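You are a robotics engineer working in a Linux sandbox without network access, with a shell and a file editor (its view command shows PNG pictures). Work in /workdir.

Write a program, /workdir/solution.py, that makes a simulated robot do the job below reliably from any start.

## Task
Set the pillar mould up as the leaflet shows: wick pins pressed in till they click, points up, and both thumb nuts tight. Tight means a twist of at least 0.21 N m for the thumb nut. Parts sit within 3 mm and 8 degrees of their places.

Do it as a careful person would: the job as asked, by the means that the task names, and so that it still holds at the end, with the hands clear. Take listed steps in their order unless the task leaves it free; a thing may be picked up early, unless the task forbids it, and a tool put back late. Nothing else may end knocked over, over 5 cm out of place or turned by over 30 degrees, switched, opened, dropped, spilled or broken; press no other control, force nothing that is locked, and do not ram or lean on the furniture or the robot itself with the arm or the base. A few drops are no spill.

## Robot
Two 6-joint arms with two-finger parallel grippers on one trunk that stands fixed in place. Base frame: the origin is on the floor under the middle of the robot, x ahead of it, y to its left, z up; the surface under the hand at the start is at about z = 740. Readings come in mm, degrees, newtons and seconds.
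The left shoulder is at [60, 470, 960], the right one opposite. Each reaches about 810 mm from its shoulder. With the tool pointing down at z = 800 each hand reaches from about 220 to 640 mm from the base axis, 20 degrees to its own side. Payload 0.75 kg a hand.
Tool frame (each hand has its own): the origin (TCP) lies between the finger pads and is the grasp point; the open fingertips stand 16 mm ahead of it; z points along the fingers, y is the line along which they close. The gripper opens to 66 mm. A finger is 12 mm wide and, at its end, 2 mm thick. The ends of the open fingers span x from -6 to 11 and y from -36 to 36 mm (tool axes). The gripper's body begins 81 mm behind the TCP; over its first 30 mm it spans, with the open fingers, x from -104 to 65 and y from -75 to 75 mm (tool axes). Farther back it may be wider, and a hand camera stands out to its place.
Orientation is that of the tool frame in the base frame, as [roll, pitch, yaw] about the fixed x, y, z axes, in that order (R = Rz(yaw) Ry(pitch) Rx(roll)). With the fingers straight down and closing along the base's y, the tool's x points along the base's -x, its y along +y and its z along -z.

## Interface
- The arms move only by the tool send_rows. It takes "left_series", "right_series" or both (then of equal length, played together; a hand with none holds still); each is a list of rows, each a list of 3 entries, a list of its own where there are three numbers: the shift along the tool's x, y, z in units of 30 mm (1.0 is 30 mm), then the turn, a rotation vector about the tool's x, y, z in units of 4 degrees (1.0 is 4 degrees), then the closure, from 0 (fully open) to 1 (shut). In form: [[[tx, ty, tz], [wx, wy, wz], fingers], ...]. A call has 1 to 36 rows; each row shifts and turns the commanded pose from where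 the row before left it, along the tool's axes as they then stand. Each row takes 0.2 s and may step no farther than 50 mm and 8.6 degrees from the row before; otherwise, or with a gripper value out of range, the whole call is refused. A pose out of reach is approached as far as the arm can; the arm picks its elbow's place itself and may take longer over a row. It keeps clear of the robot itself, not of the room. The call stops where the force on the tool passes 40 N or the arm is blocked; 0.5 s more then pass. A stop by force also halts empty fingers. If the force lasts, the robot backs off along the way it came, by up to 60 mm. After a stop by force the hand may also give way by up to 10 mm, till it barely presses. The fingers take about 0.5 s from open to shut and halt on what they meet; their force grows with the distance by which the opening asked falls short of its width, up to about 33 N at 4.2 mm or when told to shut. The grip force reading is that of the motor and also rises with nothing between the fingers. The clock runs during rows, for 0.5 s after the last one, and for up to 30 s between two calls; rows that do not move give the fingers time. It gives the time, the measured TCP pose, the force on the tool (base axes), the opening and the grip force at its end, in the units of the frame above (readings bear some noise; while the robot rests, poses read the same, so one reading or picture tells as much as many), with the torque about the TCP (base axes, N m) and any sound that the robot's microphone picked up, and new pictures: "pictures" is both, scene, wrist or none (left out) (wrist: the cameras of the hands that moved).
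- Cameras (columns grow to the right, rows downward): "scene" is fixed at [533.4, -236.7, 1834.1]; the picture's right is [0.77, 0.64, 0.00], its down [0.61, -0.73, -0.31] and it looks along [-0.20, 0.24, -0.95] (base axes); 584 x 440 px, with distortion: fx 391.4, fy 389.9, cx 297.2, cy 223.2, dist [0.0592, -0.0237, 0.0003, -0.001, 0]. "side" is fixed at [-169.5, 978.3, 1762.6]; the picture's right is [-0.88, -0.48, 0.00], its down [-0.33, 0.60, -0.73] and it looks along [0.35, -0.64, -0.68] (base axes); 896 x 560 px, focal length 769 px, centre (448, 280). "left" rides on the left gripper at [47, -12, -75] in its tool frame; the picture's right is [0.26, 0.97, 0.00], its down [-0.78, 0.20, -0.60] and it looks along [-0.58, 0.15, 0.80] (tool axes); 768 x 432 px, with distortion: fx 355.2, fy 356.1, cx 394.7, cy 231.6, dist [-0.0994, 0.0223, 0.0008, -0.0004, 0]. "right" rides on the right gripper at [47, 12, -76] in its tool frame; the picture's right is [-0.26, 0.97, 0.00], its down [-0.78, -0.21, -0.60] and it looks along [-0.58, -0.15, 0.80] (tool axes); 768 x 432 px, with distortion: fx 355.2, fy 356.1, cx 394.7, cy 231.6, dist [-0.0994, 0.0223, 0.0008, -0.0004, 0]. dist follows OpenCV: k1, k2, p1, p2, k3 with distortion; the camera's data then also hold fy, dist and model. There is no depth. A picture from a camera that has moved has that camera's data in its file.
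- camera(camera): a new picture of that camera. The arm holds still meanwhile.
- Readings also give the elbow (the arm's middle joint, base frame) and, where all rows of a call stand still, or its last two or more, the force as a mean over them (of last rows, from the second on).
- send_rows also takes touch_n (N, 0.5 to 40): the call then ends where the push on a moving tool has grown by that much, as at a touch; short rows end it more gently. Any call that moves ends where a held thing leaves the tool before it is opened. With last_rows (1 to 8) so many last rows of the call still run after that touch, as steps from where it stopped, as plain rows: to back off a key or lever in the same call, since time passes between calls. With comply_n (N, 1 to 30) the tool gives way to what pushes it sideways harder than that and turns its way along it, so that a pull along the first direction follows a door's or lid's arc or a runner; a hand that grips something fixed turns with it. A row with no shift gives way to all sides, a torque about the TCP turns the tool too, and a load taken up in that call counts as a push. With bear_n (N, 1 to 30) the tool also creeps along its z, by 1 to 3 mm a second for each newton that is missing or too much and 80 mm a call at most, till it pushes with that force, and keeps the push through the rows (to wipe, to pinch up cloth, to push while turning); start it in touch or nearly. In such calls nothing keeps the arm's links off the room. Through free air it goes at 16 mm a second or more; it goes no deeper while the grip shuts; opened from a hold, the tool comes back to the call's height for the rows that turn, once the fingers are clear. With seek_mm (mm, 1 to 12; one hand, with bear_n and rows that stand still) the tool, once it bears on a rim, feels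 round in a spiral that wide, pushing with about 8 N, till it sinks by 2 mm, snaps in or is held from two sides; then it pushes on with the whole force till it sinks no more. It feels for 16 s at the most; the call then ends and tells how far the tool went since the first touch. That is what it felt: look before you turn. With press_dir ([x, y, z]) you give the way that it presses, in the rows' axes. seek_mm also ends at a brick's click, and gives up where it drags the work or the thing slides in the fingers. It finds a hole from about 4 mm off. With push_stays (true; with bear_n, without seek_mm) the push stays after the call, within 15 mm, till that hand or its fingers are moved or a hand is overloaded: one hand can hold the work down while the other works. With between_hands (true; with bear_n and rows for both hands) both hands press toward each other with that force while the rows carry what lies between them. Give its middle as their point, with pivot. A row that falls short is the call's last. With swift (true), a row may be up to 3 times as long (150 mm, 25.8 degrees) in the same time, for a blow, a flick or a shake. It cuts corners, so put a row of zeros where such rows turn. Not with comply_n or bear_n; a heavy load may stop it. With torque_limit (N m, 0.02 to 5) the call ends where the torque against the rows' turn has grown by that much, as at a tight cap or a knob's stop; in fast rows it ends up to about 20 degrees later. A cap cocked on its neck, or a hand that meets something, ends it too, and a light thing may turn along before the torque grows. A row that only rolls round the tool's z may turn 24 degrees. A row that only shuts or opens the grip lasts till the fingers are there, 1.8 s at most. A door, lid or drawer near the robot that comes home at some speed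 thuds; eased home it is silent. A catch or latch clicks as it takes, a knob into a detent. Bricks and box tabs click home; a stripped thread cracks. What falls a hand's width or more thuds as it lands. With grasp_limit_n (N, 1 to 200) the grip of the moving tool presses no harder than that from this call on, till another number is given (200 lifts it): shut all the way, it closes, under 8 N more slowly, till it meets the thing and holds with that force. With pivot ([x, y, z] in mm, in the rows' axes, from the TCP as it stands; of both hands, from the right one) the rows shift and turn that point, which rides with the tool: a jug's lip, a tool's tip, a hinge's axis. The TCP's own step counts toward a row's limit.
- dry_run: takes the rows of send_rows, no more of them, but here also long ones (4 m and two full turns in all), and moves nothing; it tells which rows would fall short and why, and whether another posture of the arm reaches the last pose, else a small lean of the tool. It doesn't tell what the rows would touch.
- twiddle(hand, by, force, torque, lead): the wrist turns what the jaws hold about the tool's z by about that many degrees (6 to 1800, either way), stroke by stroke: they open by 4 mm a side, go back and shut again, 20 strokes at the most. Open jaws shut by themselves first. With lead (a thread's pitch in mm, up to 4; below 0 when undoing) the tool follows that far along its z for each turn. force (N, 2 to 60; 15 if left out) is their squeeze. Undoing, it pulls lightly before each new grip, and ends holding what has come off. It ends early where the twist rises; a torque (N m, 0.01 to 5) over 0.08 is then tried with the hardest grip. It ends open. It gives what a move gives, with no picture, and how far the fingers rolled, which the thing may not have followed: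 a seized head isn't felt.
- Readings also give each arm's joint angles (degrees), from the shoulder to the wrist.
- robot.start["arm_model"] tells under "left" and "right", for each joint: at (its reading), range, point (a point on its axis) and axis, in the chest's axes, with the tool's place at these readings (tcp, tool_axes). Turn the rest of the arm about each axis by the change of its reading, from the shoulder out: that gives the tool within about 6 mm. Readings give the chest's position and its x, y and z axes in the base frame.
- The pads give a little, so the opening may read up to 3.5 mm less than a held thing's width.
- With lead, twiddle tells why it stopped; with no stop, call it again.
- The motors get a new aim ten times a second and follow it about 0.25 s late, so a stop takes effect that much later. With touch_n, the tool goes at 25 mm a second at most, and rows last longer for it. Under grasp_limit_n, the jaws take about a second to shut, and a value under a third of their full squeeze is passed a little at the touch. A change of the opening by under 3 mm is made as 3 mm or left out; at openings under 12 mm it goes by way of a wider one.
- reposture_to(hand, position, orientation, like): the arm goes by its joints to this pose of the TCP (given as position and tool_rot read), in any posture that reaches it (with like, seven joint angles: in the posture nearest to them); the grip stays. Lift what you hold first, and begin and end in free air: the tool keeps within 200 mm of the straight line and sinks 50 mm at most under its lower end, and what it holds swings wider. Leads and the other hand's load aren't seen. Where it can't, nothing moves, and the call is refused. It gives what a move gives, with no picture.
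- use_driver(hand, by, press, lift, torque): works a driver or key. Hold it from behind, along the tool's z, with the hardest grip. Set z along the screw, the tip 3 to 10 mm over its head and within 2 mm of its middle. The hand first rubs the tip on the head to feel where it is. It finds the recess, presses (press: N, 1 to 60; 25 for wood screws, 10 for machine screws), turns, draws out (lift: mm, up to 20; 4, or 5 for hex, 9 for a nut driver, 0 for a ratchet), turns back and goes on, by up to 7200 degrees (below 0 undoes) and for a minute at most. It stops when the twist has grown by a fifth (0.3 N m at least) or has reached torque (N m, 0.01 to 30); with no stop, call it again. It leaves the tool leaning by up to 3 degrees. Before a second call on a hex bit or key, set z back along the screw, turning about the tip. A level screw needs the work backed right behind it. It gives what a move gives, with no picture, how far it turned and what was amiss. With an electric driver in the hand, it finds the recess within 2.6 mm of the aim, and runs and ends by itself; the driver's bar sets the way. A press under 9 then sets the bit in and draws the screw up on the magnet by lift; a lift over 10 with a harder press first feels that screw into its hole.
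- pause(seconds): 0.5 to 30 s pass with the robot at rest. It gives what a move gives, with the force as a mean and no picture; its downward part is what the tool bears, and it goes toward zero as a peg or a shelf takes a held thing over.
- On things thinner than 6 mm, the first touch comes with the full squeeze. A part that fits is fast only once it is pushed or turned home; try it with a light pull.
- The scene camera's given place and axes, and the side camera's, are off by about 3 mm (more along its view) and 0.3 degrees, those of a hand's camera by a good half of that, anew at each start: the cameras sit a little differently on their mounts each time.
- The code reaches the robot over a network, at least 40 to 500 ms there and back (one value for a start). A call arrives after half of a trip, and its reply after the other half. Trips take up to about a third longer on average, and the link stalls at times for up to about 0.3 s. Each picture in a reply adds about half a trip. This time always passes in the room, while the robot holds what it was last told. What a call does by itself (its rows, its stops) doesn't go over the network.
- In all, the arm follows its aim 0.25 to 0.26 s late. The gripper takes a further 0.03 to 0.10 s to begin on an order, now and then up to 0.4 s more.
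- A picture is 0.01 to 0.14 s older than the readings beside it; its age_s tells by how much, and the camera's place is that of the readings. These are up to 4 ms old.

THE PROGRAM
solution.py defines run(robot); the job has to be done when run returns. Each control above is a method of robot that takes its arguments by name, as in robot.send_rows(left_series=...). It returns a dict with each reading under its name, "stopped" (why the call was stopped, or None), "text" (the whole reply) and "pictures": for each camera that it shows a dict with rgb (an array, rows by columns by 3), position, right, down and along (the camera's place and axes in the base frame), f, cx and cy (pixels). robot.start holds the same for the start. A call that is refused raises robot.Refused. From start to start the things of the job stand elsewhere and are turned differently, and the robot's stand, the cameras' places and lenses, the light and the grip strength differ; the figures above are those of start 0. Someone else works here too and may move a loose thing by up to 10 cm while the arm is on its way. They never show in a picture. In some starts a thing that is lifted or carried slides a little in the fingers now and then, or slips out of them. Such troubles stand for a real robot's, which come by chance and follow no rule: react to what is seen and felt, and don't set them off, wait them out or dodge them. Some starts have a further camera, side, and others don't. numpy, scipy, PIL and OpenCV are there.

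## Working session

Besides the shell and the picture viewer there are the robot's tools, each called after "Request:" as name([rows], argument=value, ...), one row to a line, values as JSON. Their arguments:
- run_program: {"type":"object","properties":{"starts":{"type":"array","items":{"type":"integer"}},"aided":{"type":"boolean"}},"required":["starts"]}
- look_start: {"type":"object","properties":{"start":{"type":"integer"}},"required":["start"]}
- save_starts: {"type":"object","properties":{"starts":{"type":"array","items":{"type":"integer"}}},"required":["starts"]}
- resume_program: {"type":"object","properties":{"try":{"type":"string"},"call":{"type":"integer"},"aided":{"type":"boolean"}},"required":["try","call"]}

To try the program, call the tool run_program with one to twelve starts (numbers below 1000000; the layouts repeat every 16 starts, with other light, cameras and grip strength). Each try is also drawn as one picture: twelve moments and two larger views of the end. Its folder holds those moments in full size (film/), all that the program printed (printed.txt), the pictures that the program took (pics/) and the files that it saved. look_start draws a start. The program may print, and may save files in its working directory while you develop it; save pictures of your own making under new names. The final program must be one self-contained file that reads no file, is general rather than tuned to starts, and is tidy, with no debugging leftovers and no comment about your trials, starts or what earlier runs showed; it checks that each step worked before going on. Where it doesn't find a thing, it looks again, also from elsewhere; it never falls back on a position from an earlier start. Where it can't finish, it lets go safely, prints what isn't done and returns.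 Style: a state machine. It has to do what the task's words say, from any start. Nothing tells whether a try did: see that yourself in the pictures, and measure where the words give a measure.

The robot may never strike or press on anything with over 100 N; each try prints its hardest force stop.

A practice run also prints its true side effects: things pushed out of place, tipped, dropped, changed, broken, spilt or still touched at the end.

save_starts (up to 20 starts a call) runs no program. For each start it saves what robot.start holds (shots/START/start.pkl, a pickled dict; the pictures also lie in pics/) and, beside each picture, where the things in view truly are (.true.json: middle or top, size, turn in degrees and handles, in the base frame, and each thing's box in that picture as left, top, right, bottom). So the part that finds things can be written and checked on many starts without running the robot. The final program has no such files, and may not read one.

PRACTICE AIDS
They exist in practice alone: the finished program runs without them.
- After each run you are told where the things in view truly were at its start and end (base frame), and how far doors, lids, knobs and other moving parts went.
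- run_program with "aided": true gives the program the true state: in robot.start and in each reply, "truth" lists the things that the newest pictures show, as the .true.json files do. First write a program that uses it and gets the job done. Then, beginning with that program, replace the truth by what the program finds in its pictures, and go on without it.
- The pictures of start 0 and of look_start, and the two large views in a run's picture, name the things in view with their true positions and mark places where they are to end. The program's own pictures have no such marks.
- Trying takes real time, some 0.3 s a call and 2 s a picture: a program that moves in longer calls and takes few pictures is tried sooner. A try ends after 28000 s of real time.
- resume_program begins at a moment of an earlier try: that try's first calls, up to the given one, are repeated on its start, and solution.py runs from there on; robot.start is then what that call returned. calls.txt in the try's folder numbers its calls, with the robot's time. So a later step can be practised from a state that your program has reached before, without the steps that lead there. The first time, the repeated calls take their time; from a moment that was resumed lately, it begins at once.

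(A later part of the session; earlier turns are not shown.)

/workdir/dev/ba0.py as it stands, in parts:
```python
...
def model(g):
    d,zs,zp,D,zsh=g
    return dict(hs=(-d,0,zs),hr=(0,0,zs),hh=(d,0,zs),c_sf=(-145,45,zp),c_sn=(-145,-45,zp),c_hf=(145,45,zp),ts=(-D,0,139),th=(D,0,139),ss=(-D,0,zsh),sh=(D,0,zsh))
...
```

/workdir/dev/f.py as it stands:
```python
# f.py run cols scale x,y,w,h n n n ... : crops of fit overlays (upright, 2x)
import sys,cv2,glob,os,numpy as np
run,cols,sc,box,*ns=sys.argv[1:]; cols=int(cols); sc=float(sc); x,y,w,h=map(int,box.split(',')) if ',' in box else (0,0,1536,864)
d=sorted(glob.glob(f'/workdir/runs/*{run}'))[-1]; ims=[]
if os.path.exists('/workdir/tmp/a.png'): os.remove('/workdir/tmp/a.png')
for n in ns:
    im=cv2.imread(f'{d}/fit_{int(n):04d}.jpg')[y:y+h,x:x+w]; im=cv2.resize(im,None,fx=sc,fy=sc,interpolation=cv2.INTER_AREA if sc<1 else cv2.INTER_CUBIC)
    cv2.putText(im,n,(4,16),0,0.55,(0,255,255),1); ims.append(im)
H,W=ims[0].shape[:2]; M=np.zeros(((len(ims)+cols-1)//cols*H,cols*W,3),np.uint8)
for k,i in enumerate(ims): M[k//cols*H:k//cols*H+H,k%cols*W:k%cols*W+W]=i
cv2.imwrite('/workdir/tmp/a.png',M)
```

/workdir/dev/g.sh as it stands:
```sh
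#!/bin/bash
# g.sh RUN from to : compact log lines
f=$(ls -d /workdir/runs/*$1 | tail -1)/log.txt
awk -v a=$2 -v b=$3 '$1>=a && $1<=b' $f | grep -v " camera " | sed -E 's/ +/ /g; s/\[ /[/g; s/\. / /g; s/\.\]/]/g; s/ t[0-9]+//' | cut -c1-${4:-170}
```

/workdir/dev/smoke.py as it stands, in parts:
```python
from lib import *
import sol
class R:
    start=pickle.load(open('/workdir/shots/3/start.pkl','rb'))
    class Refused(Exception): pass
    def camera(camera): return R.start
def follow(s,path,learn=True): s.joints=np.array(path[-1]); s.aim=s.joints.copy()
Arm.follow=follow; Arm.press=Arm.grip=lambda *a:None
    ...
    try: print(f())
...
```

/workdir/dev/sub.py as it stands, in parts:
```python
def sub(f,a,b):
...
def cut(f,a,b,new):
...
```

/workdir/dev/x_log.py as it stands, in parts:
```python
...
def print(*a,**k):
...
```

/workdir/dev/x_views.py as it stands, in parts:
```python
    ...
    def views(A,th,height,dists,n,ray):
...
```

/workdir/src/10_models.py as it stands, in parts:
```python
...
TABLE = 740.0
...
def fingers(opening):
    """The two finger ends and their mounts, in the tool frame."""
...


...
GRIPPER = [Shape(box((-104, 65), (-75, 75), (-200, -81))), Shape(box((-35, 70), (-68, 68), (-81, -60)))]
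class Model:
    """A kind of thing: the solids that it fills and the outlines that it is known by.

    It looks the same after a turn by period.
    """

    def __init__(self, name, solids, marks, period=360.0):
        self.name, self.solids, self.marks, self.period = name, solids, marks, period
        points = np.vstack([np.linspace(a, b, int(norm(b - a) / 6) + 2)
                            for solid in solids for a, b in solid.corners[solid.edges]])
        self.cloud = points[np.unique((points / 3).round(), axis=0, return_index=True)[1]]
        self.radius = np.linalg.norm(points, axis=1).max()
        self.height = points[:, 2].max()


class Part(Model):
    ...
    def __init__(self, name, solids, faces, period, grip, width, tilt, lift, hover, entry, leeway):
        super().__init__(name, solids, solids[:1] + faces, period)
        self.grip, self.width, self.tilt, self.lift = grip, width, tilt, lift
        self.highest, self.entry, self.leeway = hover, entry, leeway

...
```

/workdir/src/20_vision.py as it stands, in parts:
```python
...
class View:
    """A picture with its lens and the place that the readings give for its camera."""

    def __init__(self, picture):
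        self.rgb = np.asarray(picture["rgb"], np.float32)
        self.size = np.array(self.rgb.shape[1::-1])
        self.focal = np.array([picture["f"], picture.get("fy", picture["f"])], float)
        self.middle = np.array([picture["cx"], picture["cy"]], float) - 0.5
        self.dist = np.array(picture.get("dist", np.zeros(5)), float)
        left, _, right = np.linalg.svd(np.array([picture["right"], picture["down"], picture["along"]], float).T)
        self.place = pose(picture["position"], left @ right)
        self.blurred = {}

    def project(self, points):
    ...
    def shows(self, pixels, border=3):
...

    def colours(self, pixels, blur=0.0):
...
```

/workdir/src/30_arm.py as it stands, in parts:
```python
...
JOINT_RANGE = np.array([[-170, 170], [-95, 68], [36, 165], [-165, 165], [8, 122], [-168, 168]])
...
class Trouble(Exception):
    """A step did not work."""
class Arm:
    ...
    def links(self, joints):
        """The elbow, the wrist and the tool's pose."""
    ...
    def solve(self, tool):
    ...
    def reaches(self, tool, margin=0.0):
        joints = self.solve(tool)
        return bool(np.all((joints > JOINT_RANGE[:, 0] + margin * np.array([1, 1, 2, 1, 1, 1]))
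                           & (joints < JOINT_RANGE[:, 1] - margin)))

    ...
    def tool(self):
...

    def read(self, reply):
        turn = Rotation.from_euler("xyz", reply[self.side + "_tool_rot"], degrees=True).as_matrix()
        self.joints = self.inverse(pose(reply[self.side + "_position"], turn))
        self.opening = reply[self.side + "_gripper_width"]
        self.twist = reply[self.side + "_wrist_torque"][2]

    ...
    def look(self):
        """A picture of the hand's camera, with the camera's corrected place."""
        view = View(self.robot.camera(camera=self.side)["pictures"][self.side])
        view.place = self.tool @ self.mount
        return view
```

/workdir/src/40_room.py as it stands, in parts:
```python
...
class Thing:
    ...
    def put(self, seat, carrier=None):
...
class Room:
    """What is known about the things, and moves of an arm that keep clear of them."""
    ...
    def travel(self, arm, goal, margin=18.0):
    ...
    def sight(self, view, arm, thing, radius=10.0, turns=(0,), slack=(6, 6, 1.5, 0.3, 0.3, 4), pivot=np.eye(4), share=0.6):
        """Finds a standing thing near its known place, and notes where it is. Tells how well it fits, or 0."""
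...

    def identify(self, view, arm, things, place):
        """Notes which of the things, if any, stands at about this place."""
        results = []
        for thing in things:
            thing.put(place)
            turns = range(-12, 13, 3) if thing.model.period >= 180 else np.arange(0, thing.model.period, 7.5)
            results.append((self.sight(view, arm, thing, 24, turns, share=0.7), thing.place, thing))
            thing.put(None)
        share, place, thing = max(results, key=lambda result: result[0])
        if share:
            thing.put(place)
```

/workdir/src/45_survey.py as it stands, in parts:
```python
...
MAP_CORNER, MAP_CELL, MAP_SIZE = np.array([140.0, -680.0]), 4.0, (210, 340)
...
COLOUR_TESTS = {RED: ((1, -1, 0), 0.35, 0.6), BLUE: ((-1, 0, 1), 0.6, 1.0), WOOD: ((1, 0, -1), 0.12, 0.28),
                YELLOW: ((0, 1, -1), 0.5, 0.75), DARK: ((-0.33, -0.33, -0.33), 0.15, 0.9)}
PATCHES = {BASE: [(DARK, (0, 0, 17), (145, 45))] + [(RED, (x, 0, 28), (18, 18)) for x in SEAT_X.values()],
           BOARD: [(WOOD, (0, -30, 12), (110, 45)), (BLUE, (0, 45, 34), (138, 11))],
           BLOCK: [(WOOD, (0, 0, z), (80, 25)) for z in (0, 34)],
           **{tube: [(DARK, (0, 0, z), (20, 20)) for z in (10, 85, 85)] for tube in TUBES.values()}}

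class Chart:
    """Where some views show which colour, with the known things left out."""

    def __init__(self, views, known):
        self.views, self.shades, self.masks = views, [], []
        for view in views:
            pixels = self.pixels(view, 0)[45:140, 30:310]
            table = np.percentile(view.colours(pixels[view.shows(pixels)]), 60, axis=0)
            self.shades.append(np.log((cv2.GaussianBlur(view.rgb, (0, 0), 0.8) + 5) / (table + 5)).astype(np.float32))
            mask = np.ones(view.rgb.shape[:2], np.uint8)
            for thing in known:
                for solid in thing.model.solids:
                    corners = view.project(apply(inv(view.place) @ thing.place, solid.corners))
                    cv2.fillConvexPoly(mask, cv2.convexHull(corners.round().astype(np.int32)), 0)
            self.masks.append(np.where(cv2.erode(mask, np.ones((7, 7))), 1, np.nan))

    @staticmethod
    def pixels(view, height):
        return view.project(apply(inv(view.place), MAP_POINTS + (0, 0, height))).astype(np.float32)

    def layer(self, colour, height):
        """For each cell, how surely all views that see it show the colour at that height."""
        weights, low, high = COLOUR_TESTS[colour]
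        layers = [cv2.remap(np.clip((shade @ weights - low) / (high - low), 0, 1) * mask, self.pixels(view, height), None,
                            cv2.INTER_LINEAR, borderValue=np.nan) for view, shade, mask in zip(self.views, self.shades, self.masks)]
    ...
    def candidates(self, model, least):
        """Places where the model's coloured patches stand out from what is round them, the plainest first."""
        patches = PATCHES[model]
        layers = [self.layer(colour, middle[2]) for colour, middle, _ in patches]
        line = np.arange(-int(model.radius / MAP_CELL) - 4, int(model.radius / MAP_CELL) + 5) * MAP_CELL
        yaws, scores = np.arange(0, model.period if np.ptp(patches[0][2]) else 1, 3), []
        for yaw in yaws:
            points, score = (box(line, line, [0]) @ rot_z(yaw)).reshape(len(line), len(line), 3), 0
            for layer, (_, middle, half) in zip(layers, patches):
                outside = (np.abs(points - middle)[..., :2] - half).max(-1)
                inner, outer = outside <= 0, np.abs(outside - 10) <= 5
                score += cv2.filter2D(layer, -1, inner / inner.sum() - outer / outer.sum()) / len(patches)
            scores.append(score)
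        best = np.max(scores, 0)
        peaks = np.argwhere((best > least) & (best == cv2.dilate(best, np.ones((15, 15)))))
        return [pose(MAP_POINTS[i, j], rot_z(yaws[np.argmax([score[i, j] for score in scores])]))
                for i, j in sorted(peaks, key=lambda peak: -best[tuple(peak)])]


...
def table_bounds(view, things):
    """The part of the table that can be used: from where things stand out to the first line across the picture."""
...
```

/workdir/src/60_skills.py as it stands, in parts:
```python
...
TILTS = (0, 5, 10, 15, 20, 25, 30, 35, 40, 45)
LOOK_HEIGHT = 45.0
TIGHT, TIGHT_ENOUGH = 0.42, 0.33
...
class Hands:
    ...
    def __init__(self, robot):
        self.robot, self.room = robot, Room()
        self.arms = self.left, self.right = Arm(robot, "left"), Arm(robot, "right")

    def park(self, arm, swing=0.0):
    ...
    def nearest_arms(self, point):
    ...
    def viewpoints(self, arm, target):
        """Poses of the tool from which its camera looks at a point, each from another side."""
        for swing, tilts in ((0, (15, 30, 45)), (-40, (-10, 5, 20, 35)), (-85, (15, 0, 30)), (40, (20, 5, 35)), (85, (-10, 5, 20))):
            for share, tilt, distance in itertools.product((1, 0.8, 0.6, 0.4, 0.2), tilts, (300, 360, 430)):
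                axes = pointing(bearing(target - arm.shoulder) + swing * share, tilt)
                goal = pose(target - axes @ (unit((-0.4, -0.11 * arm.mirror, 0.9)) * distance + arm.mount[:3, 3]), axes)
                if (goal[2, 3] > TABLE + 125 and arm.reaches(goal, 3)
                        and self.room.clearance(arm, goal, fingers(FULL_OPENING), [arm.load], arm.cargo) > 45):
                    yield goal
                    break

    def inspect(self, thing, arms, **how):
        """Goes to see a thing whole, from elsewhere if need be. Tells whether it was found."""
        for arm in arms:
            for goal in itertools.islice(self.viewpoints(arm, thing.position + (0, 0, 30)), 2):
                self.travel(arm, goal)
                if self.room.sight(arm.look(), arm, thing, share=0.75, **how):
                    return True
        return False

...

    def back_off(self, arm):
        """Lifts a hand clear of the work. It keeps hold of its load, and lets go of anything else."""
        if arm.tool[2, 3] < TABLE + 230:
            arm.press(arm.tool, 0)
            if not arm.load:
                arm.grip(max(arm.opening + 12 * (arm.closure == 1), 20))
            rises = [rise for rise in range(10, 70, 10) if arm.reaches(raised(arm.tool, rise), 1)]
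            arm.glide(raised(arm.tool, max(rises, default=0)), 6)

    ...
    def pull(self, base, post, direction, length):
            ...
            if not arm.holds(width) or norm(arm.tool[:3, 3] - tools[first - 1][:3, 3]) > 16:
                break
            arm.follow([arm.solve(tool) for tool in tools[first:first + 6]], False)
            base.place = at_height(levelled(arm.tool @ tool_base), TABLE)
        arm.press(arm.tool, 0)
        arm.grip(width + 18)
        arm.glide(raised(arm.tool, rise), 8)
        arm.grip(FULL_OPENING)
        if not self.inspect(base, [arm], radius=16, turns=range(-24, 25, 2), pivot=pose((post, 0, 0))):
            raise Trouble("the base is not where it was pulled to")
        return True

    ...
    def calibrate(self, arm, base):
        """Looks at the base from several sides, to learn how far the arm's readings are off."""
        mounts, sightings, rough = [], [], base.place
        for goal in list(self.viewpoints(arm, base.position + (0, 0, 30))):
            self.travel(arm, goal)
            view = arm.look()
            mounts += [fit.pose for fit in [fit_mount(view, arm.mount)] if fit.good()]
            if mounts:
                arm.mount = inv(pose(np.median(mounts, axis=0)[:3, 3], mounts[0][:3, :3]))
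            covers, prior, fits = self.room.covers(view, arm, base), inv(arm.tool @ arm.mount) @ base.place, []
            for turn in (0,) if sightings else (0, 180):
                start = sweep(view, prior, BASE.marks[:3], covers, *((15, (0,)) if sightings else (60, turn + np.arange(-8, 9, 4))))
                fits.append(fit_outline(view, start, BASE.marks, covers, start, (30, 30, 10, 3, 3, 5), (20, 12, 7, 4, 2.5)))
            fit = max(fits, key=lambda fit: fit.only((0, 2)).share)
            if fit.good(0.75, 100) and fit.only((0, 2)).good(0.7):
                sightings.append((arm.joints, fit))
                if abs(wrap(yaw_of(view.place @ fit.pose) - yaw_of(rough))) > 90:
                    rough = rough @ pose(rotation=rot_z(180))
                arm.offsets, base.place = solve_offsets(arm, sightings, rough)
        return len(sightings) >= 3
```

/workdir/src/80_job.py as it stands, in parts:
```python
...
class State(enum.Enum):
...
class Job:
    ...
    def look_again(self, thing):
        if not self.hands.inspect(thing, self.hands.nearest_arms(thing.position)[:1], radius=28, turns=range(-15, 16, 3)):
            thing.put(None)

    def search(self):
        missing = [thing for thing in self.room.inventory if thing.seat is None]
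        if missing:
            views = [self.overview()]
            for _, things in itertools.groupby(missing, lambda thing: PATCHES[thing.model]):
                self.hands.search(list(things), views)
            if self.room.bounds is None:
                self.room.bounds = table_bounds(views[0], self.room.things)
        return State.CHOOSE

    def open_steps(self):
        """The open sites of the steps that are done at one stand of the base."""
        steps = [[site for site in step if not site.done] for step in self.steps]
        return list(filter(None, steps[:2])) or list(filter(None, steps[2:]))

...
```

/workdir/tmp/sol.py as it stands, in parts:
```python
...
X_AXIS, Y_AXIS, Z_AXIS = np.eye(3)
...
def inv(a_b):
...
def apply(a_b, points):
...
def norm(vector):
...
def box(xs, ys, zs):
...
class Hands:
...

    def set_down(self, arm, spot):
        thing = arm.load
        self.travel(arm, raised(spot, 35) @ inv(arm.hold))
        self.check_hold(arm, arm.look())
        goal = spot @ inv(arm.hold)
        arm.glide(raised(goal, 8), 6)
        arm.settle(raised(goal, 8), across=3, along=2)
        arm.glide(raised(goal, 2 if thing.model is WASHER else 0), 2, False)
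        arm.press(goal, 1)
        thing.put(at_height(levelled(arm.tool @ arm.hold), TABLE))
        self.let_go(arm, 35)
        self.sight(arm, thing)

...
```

View /workdir/tmp/a.png

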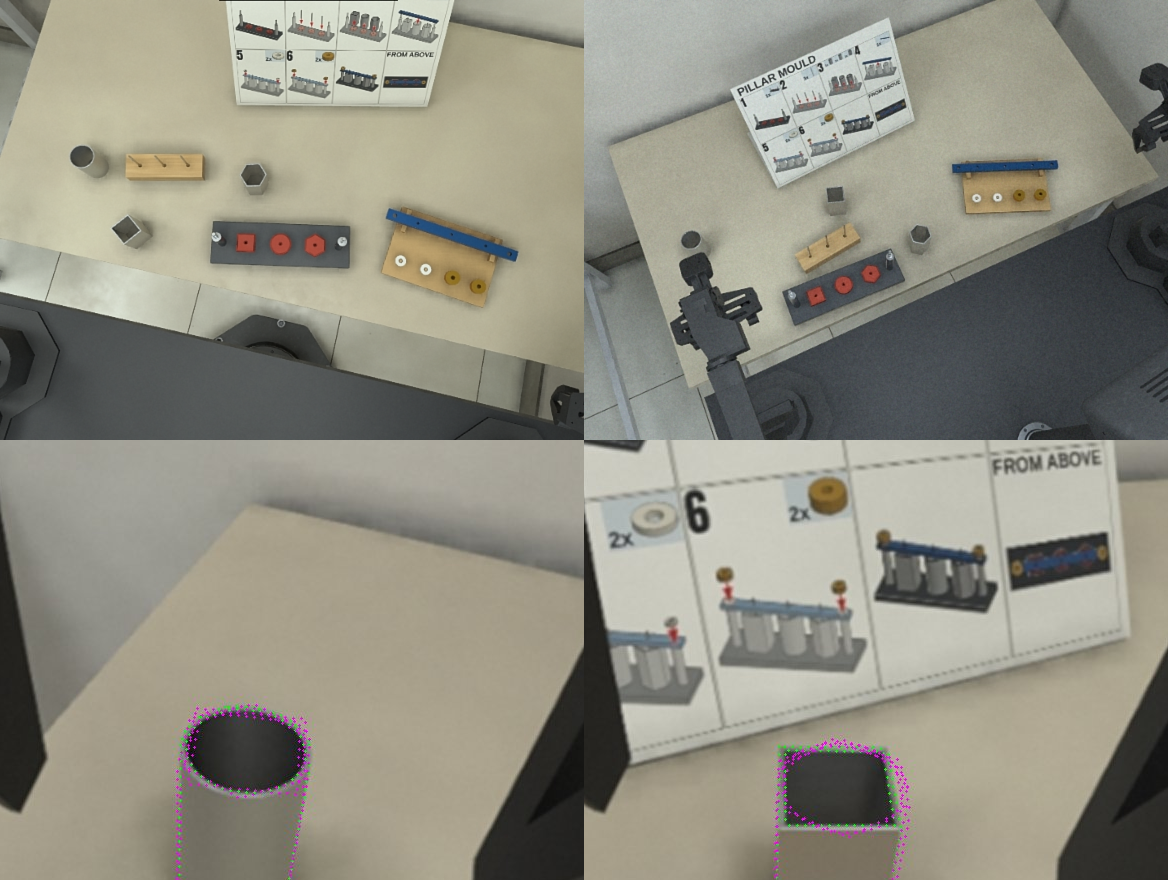

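```bash
cd /workdir/dev && python3 - <<'EOF'
from sub import sub,cut
sub('src/20_vision.py','''    """A picture with its lens and the place that the readings give for its camera."""

    def __init__(self, picture):
''','''    """A picture with its lens, its camera's place and, as sets of corners, the parts of the robot that may be in it."""

    def __init__(self, picture, robot_parts=()):
        self.robot_parts = list(robot_parts)
''')
sub('src/30_arm.py',"""        view = View(self.robot.camera(camera=self.side)["pictures"][self.side])
""","""        view = View(self.robot.camera(camera=self.side)["pictures"][self.side], self.bulk()[:4])
""")
sub('src/30_arm.py',"""    def read(self, reply):""",'''    def bulk(self):
        """The corners of the fingers, the gripper with its camera, and the links."""
        joints, cube = [self.shoulder - 100 * Z_AXIS, *self.links(self.joints)[:2]], box(*[(-50, 50)] * 3)
        return ([apply(self.tool, solid.corners) for solid in fingers(self.opening) + GRIPPER]
                + [apply(self.tool @ self.mount, cube)] + [np.vstack([a + cube, b + cube]) for a, b in zip(joints, joints[1:])])

    def read(self, reply):''')
cut('src/45_survey.py',"    def __init__(self, views, known):","    @staticmethod",'''    def __init__(self, views, known):
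        self.views, self.shades, self.masks = [], [], []
        solids = [apply(thing.place, solid.corners) for thing in known for solid in thing.model.solids]
        self.free = blot(MAP_SIZE, [((corners[:, :2] - MAP_CORNER) / MAP_CELL)[:, ::-1] for corners in solids])
        for view in views:
            pixels = self.pixels(view, 0)[45:140, 30:310]
            if view.shows(pixels).sum() > 500:
                table = np.percentile(view.colours(pixels[view.shows(pixels)]), 65, axis=0)
                self.views.append(view)
                self.shades.append(np.log((cv2.GaussianBlur(view.rgb, (0, 0), 0.8) + 5) / (table + 5)).astype(np.float32))
                outlines = [view.project(apply(inv(view.place), corners)) for corners in solids + view.robot_parts]
                self.masks.append(np.where(blot(view.rgb.shape[:2], outlines), 1, np.nan))

''')
sub('src/45_survey.py',"class Chart:",'''def blot(size, point_sets):
    """A picture that is 1 except within and just round the hulls of some sets of pixels."""
    mask = np.ones(size, np.uint8)
    for points in point_sets:
        cv2.fillConvexPoly(mask, cv2.convexHull(points.round().astype(np.int32)), 0)
    return cv2.erode(mask, np.ones((7, 7)))


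class Chart:''')
sub('src/45_survey.py',"best = np.max(scores, 0)\n","best = np.max(scores, 0) * self.free\n")
sub('src/45_survey.py',"0.15, 0.9)","0.15, 0.7)")
cut('src/40_room.py',"    def identify(",None,'''    def identify(self, view, arm, things, place):
        """Notes which of the things, if any, stands at about this place."""
        results = []
        for thing in things:
            before, turns = thing.seat, range(-12, 13, 3) if thing.model.period >= 180 else np.arange(0, thing.model.period, 7.5)
            thing.put(place)
            results.append((self.sight(view, arm, thing, 24, turns, share=thing.model.plainness), thing.place, thing))
            thing.put(before)
        share, place, thing = max(results, key=lambda result: result[0])
        if share:
            thing.put(place)
''')
sub('src/10_models.py',"""    It looks the same after a turn by period.
    \"\"\"

    def __init__(self, name, solids, marks, period=360.0):
        self.name, self.solids, self.marks, self.period = name, solids, marks, period
""","""    It looks the same after a turn by period. Seen whole, at least the share plainness of its outline shows.
    \"\"\"

    def __init__(self, name, solids, marks, period=360.0, plainness=0.75):
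        self.name, self.solids, self.marks, self.period, self.plainness = name, solids, marks, period, plainness
""")
sub('src/10_models.py',"solids[:1] + faces, period)","solids[:1] + faces, period, 0.55)")
cut('src/60_skills.py',"    def inspect(","    def back_off",'''    def inspect(self, thing, arm, **how):
        """Goes to see a thing whole, from elsewhere if need be. Tells whether it was found."""
        for goal in itertools.islice(self.viewpoints(arm, thing.position + (0, 0, 30)), 2):
            self.travel(arm, goal)
            self.views.append(arm.look())
            if self.room.sight(self.views[-1], arm, thing, share=thing.model.plainness, **how):
                return True
        return False

    def overview(self, swing=0.0):
        """A picture of the fixed camera, with the arms out of its way."""
        for arm in self.arms:
            self.park(arm, swing)
        self.views.append(View(self.robot.camera(camera="scene")["pictures"]["scene"], self.left.bulk() + self.right.bulk()))
        return self.views[-1]

    def search(self, thing):
        """Goes to the places where the recent views show something like the thing, till it is found."""
        alike = [other for other in self.room.inventory if PATCHES.get(other.model) == PATCHES[thing.model] and not other.carrier]
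        tried = []
        while not thing.known:
            places = [place for place in Chart(self.views, self.room.things).candidates(thing.model, 0.2)
                      if place[0, 3] > NEAREST and all(norm(place[:2, 3] - spot) > 25 for spot in tried)
                      and any(norm((place[:3, 3] - arm.shoulder)[:2]) < FARTHEST for arm in self.arms)]
            if not places or len(tried) > 6:
                raise Trouble("the %s was not found" % thing.model.name)
            tried.append(places[0][:2, 3])
            arm = self.nearest_arms(tried[-1])[0]
            for goal in itertools.islice(self.viewpoints(arm, apply(places[0], (0, 0, 40))), 1):
                self.travel(arm, goal)
                self.views.append(arm.look())
                self.room.identify(self.views[-1], arm, alike, places[0])

''')
sub('src/60_skills.py',"LOOK_HEIGHT = 45.0","LOOK_HEIGHT, NEAREST, FARTHEST = 45.0, 200.0, 850.0")
sub('src/60_skills.py',"self.robot, self.room = robot, Room()","self.robot, self.room, self.views = robot, Room(), []")
sub('src/60_skills.py',"self.inspect(base, [arm],","self.inspect(base, arm,")
sub('src/60_skills.py',"""                if (goal[2, 3] > TABLE + 125 and arm.reaches(goal, 3)""","""                if (goal[2, 3] > TABLE + 125 and arm.reaches(goal, 3)""")
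sub('src/30_arm.py',"""        joints = self.solve(tool)
        return bool(np.all((joints > JOINT_RANGE[:, 0] + margin * np.array([1, 1, 2, 1, 1, 1]))
                           & (joints < JOINT_RANGE[:, 1] - margin)))""","""        \"\"\"Whether the joints get to a pose with so many degrees to spare, and the hand is then off the robot's body.\"\"\"
        joints = self.solve(tool)
        within = (joints > JOINT_RANGE[:, 0] + margin * np.array([1, 1, 2, 1, 1, 1])) & (joints < JOINT_RANGE[:, 1] - margin)
        return bool(within.all() and tool[0, 3] > 150 and norm((tool[:3, 3] - self.shoulder)[:2]) > 150)""")
sub('src/60_skills.py',"""                sightings.append((arm.joints, fit))
""","""                sightings.append((arm.joints, fit))
                self.views += [view] * (len(sightings) > 2)
""")
sub('src/80_job.py',"self.hands.nearest_arms(thing.position)[:1], radius","self.hands.nearest_arms(thing.position)[0], radius")
cut('src/80_job.py',"    def search(","    def open_steps",'''    def search(self):
        if not all(thing.known for thing in self.room.inventory):
            view = self.overview()
            for thing in self.room.inventory:
                self.hands.search(thing)
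            if self.room.bounds is None:
                self.room.bounds = table_bounds(view, self.room.things)
        self.hands.views.clear()
        return State.CHOOSE

''')
sub('src/60_skills.py',"PATCHES.get(other.model) == PATCHES[thing.model]","PATCHES.get(other.model) == PATCHES.get(thing.model)")
EOF
python3 smoke.py | tail -3; cd .. && python3 build.py x_log
```

```text
State.SEARCH
None [('leaflet', array([800.,  33., 740.])), ('parts board', array([ 425., -269.,  740.])), ('pin block', array([529., 378., 741.])), ('square tube', array([407., 325., 742.])), ('round tube', array([404., 253., 739.]))] [[ 284.14 -423.6 ]
 [ 928.13  547.16]]
1735 lines
```

Request:
run_program(starts=[9,2])

```text
start 9: the program ran to its end; ended at 970 s after 433 calls; force stops 0; side effects: mould nut is still touched; picture: runs/024_start9/film.png
truly, at the start (base frame, mm): mould base middle [300.0, 229.0, 809.0], turned -92.0 degrees; square mould tube middle [505.0, 158.0, 782.0], turned 72.0 degrees; round mould tube middle [540.0, 518.0, 782.0], turned -49.0 degrees; hexagonal mould tube middle [322.0, 13.0, 782.0], turned -37.0 degrees; bridge bar middle [415.0, -283.0, 771.0], turned -113.0 degrees; washer middle [368.0, -176.0, 764.0], turned -113.0 degrees; washer middle [347.0, -226.0, 764.0], turned -113.0 degrees; wick pin middle [397.0, 274.0, 803.0], turned -82.0 degrees; wick pin middle [404.0, 224.0, 803.0], turned -82.0 degrees; wick pin middle [411.0, 175.0, 803.0], turned -82.0 degrees; thumb nut middle [326.0, -275.0, 770.0], turned -113.0 degrees; thumb nut middle [305.0, -325.0, 770.0], turned -113.0 degrees; pin block middle [406.0, 225.0, 757.0], turned -82.0 degrees; parts board middle [374.0, -266.0, 753.0], turned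 -113.0 degrees
truly, at the end (base frame, mm): mould base middle [319.0, 40.0, 809.0], turned -83.0 degrees; square mould tube middle [310.0, 111.0, 800.0], turned 7.0 degrees; round mould tube middle [319.0, 40.0, 800.0], turned -110.0 degrees; hexagonal mould tube middle [328.0, -31.0, 800.0], turned -23.0 degrees; bridge bar middle [320.0, 39.0, 848.0], turned -83.0 degrees; washer middle [334.0, -81.0, 855.0], turned -83.0 degrees; washer middle [305.0, 161.0, 855.0], turned -128.0 degrees; wick pin middle [328.0, -32.0, 813.0], turned -128.0 degrees; wick pin middle [319.0, 39.0, 814.0], turned -82.0 degrees; wick pin middle [311.0, 111.0, 814.0], turned 64.0 degrees; thumb nut middle [334.0, -82.0, 873.0], turned -98.0 degrees; thumb nut middle [225.0, -473.0, 1050.0], turned 148.0 degrees; parts board middle [374.0, -266.0, 753.0], turned -113.0 degrees; pin block middle [405.0, 224.0, 757.0], turned -83.0 degrees
pick: the square tube is not where it was
fit: the base is not where it was
fit: the base is not where it was
fit: the base is not where it was
fit: the base is not where it was
Not done: thumb nut, tightening, tightening

start 2: the program ran to its end; ended at 1312 s after 612 calls; force stops 0; side effects: none; picture: runs/024_start2/film.png
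truly, at the start (base frame, mm): mould base middle [396.0, 19.0, 809.0], turned -79.0 degrees; square mould tube middle [350.0, 318.0, 782.0], turned 143.0 degrees; round mould tube middle [474.0, 443.0, 782.0], turned 93.0 degrees; hexagonal mould tube middle [514.0, 101.0, 782.0], turned 15.0 degrees; bridge bar middle [493.0, -321.0, 771.0], turned -96.0 degrees; washer middle [417.0, -231.0, 764.0], turned -96.0 degrees; washer middle [411.0, -285.0, 764.0], turned -96.0 degrees; wick pin middle [490.0, 342.0, 803.0], turned -77.0 degrees; wick pin middle [502.0, 294.0, 803.0], turned -77.0 degrees; wick pin middle [513.0, 245.0, 803.0], turned -77.0 degrees; thumb nut middle [405.0, -339.0, 770.0], turned -96.0 degrees; thumb nut middle [399.0, -392.0, 770.0], turned -96.0 degrees; pin block middle [503.0, 295.0, 757.0], turned -77.0 degrees; parts board middle [448.0, -316.0, 753.0], turned -96.0 degrees
truly, at the end (base frame, mm): mould base middle [376.0, -20.0, 809.0], turned -87.0 degrees; square mould tube middle [372.0, 52.0, 800.0], turned -177.0 degrees; round mould tube middle [376.0, -20.0, 800.0], turned 46.0 degrees; hexagonal mould tube middle [380.0, -92.0, 800.0], turned -147.0 degrees; bridge bar middle [376.0, -21.0, 848.0], turned -87.0 degrees; washer middle [383.0, -142.0, 855.0], turned -47.0 degrees; washer middle [370.0, 101.0, 855.0], turned -70.0 degrees; wick pin middle [380.0, -92.0, 813.0], turned -144.0 degrees; wick pin middle [376.0, -20.0, 813.0], turned -80.0 degrees; wick pin middle [372.0, 52.0, 813.0], turned 82.0 degrees; thumb nut middle [383.0, -142.0, 865.0], turned -125.0 degrees; thumb nut middle [369.0, 102.0, 865.0], turned -4.0 degrees; parts board middle [448.0, -316.0, 753.0], turned -96.0 degrees; pin block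 middle [503.0, 294.0, 757.0], turned -76.0 degrees
fit: the base is not where it was
fit: the base is not where it was
fit: the base is not where it was
fit: the base is not where it was
The mould is set up.
```

```bash
cd /workdir/dev && cat > s.sh <<'EOF'
#!/bin/bash
# s.sh RUN : one-paragraph summary of each run folder matching RUN
for d in $(ls -d /workdir/runs/$1*); do echo -n "$(basename $d): "; grep "##" $d/log.txt | python3 -c "
import sys,re
o=[]
for l in sys.stdin:
    n,_,k,*r=l.split(); r=' '.join(r)
    if k=='enter': o.append(n+':'+r.replace('wick ','').replace('bridge ','').replace('thumb ','')[:3]+('+' if 'True' in r else '-')+(lambda t:t if int(t)>4 else '')(re.search('tilt (\d+)',r)[1]))
    elif k=='pull': o.append(n+':P')
    elif k=='tighten': o.append(n+':T'+r.split()[-1]*(len(r.split())>1))
    elif k=='set_down': o.append(n+':down')
    elif k=='!!': o.append('['+n+' '+r[:60].replace(' is not where it was','?')+']')
print(*o)"; done
EOF
chmod +x s.sh; ./s.sh 024; for r in 024_start9 024_start2; do grep -B3 "!! fit" ../runs/$r/log.txt | grep "fit base" | cut -c1-60; done; ./g.sh 024_start2 520 556 90 | cut -d' ' -f1,2,11- | tr '\n' ';'
```

```text
024_start2: 54:P 76:pin- 92:pin+ 120:pin+ 149:pin+ 169:squ+ 194:rou+ 216:hex+ 238:P 256:bar+ 283:was+ 307:was-30 316:was+29 342:nut- 356:nut+ [373 fit: the base?] 389:nut-31 [392 fit: the base?] [398 fit: the base?] [404 fit: the base?] 421:nut+30 521:T 611:T [611 The mould is set up.]
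024_start9: 72:pin- 92:pin+ 128:pin+ 161:pin+ [167 pick: the square tube?] 203:squ+ 223:rou+ 247:hex+ 269:P 290:bar+5 316:was- 326:was+10 351:was+35 [365 fit: the base?] 378:nut- 396:nut+ [414 fit: the base?] [424 fit: the base?] [432 fit: the base?] [432 Not done: thumb nut, tightening, tightening]
365    fit base 0.64 7 d [-0.1  0.2  0.   0.  -0.  -0.1]
414    fit base 1.00 12 d [-0.5 -0.1 -0.2  0.  -0.  -0.1]
424    fit base 0.67 22 d [-1.4  0.1 -0.1 -0.   0.   0. ]
432    fit base 0.56 19 d [ 0.1  0.1 -0.4  0.  -0.1 -0.2]
373    fit base 0.79 22 d [-0.4 -0.  -0.6 -0.  -0.  -0. ]
392    fit base 0.76 22 d [-0.5 -0.2  0.1 -0.   0.   0.1]
398    fit base 0.69 20 d [-1.3 -0.  -0.8 -0.  -0.1 -0.2]
404    fit base 0.74 23 d [-0.9 -0.2 -0.5 -0.  -0.  -0.1]
520 grip<tighten<tighten -3] T -0.08 w 43.3 0 ;521 glide<tighten<tighten T -0.03 w 43.3 0 ;521 ##;521 ##;522 grip<tighten<tighten T -0.03 w 65.9 0 ;523 travel<park<travel T 0.0 w 43.3 0 ;524 travel<travel<tighten -2] T -0.07 w 65.9 0 ;525 travel<travel<tighten T -0.06 w 65.9 0 ;526 fit -0 1.3];526 fit -0.1 -0 -0.6];527 grip<tighten<tighten T 0.05 w 43.0 0 ;528 glide<tighten<tighten T -0.12 w 43.0 0 ;529 nudge<settle<tighten T -0.04 w 43.0 0 ;530 grip<tighten<tighten T 0.04 w 29.3 20 ;531 press<tighten<tighten T 0.0 w 29.3 21 ;532 roll<tighten<tighten T 0.02 w 29.3 21 ;533 press<tighten<tighten T -0.02 w 29.3 21 ;534 grip<tighten<tighten -3] T -0.01 w 43.3 0 ;535 roll<tighten<tighten T 0.0 w 43.3 0 ;536 grip<tighten<tighten -0] T 0.04 w 28.4 20 ;537 press<tighten<tighten T 0.02 w 28.4 21 ;538 roll<tighten<tighten T 0.1 w 28.4 21 ;539 press<tighten<tighten T -0.04 w 28.4 20 ;540 grip<tighten<tighten T -0.01 w 43.4 0 ;541 roll<tighten<tighten T -0.08 w 43.4 0 ;542 grip<tighten<tighten T 0.04 w 29.1 20 ;543 press<tighten<tighten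 T -0.02 w 29.1 21 ;544 roll<tighten<tighten T 0.09 w 29.1 20 ;545 press<tighten<tighten T -0.02 w 29.1 21 ;546 grip<tighten<tighten T -0.03 w 43.1 0 ;547 roll<tighten<tighten T -0.01 w 43.1 0 ;548 grip<tighten<tighten T -0.01 w 29.0 20 ;549 press<tighten<tighten T 0.09 w 29.0 20 ;550 roll<tighten<tighten T 0.07 w 28.4 19 ;551 press<tighten<tighten T 0.09 w 28.4 19 ;552 grip<tighten<tighten -4] T -0.04 w 43.4 0 ;553 roll<tighten<tighten T 0.0 w 43.4 0 ;554 grip<tighten<tighten T 0.01 w 29.0 20 ;555 press<tighten<tighten T 0.06 w 29.0 21 ;556 roll<tighten<tighten T 0.06 w 28.8 20 ;<string>:6: SyntaxWarning: invalid escape sequence '\d'
<string>:6: SyntaxWarning: invalid escape sequence '\d'
```

```bash
cd /workdir/dev && sed -i "s/re.search('tilt/re.search(r'tilt/" s.sh; ./g.sh 024_start2 430 612 | grep " roll" | sed -E 's/.* T ([-0-9.]+) w ([0-9]+).*/\1\/\2/' | grep -v "/4[23]" | sed 's/\/.*//' | tr '\n' ' '; echo; grep -h "## enter" ../runs/024_start{2,9}/log.txt | sed 's/## enter//; s/  */ /g' | grep -v tube | tr '\n' ';'; ./g.sh 024_start9 305 326 110 | grep -E "fit base|hold"; python3 f.py 024_start9 3 0.34 all 365 414 424 308 310 290 2>/dev/null || ls ../runs/024_start9/ | grep "fit_0[23]" | tr '\n' ' '
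```

```text
0.07 0.13 0.03 0.07 0.03 0.05 0.0 -0.11 0.25 0.25 0.27 0.31 0.34 0.33 0.33 0.33 0.26 0.16 0.2 0.12 0.23 0.09 0.11 0.11 0.16 0.17 0.18 0.32 0.22 0.3 0.24 0.12 0.19 0.14 0.18 0.18 0.25 0.2 0.26 0.25 0.26 0.42 0.51 0.02 0.1 0.09 0.07 0.06 0.02 0.11 -0.18 0.23 0.35 0.32 0.25 0.3 0.37 0.32 0.33 0.25 0.25 0.17 0.2 0.18 0.2 0.22 0.33 0.25 0.26 0.1 0.31 0.12 0.19 0.28 0.35 0.42 0.28 0.19 0.25 0.17 0.23 0.21 0.38 0.52 0.55 
76 wick pin False tilt 3 [3.41 1.76 0.7 ];92 wick pin True tilt 4 [ -0.32 -1.3 -10.35];120 wick pin True tilt 1 [ 3.92 -0.08 -10.62];149 wick pin True tilt 1 [-0.02 0.42 -9.52];256 bridge bar True tilt 1 [ -0.64 0.26 -33.51];283 washer True tilt 1 [ -0.86 0.11 -22.25];307 washer False tilt 30 [-0.66 -0.21 -3.42];316 washer True tilt 29 [ -1.53 0.6 -22.51];342 thumb nut False tilt 1 [ 0.85 0.21 -1.09];356 thumb nut True tilt 4 [ 0.04 -0.09 -13.68];389 thumb nut False tilt 31 [-1.6 -0.85 -0.92];421 thumb nut True tilt 30 [ 0.05 -0.11 -12.27];72 wick pin False tilt 1 [4.37 3.52 1.14];92 wick pin True tilt 4 [-0.51 -2.23 -9.59];128 wick pin True tilt 0 [-2.63 -0.16 -9.77];161 wick pin True tilt 0 [ 0.66 0.09 -9.94];290 bridge bar True tilt 5 [ -1.53 0.05 -33.87];316 washer False tilt 0 [-1.23 0.68 -2. ];326 washer True tilt 10 [ 0.17 0.34 -21.37];351 washer True tilt 35 [ -2.1 1. -20.46];378 thumb nut False tilt 1 [-0.67 0.67 -1.02];396 thumb nut True tilt 3 [ -0.04 0.02 -14.31];309 hold washer 0.97 84 slid [0.6 -0.1 -0.3] [-0 -0.2 0 ]
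309 fit base 0.97 96 d [0.3 0 -0.2 0.1 0 0 ]
311 hold washer 0.98 85 slid [0.1 0 -0.2] [-0 0.3 0 ]
311 fit base 0.98 123 d [0.2 0.4 0 0 -0 -0 ]
319 hold washer 0.90 76 slid [-0.2 0.1 -1.7] [-0 10.6 0 ]
319 fit base 0.99 137 d [0.2 0.4 -0.7 0.3 -0.1 0.1]
321 hold washer 0.84 71 slid [-0.1 -0 0.2] [-0 -0.1 0 ]
321 fit base 1.00 29 d [-0.1 0.3 0.1 -0 0 0.1]
fit_0209.jpg fit_0211.jpg fit_0217.jpg fit_0219.jpg fit_0229.jpg fit_0231.jpg fit_0240.jpg fit_0242.jpg fit_0254.jpg fit_0269.jpg fit_0272.jpg fit_0274.jpg fit_0283.jpg fit_0285.jpg fit_0296.jpg fit_0299.jpg fit_0309.jpg fit_0311.jpg fit_0319.jpg fit_0321.jpg fit_0332.jpg fit_0334.jpg fit_0340.jpg fit_0343.jpg fit_0345.jpg fit_0357.jpg fit_0359.jpg fit_0365.jpg fit_0370.jpg fit_0373.jpg fit_0375.jpg fit_0381.jpg fit_0383.jpg fit_0385.jpg 
```

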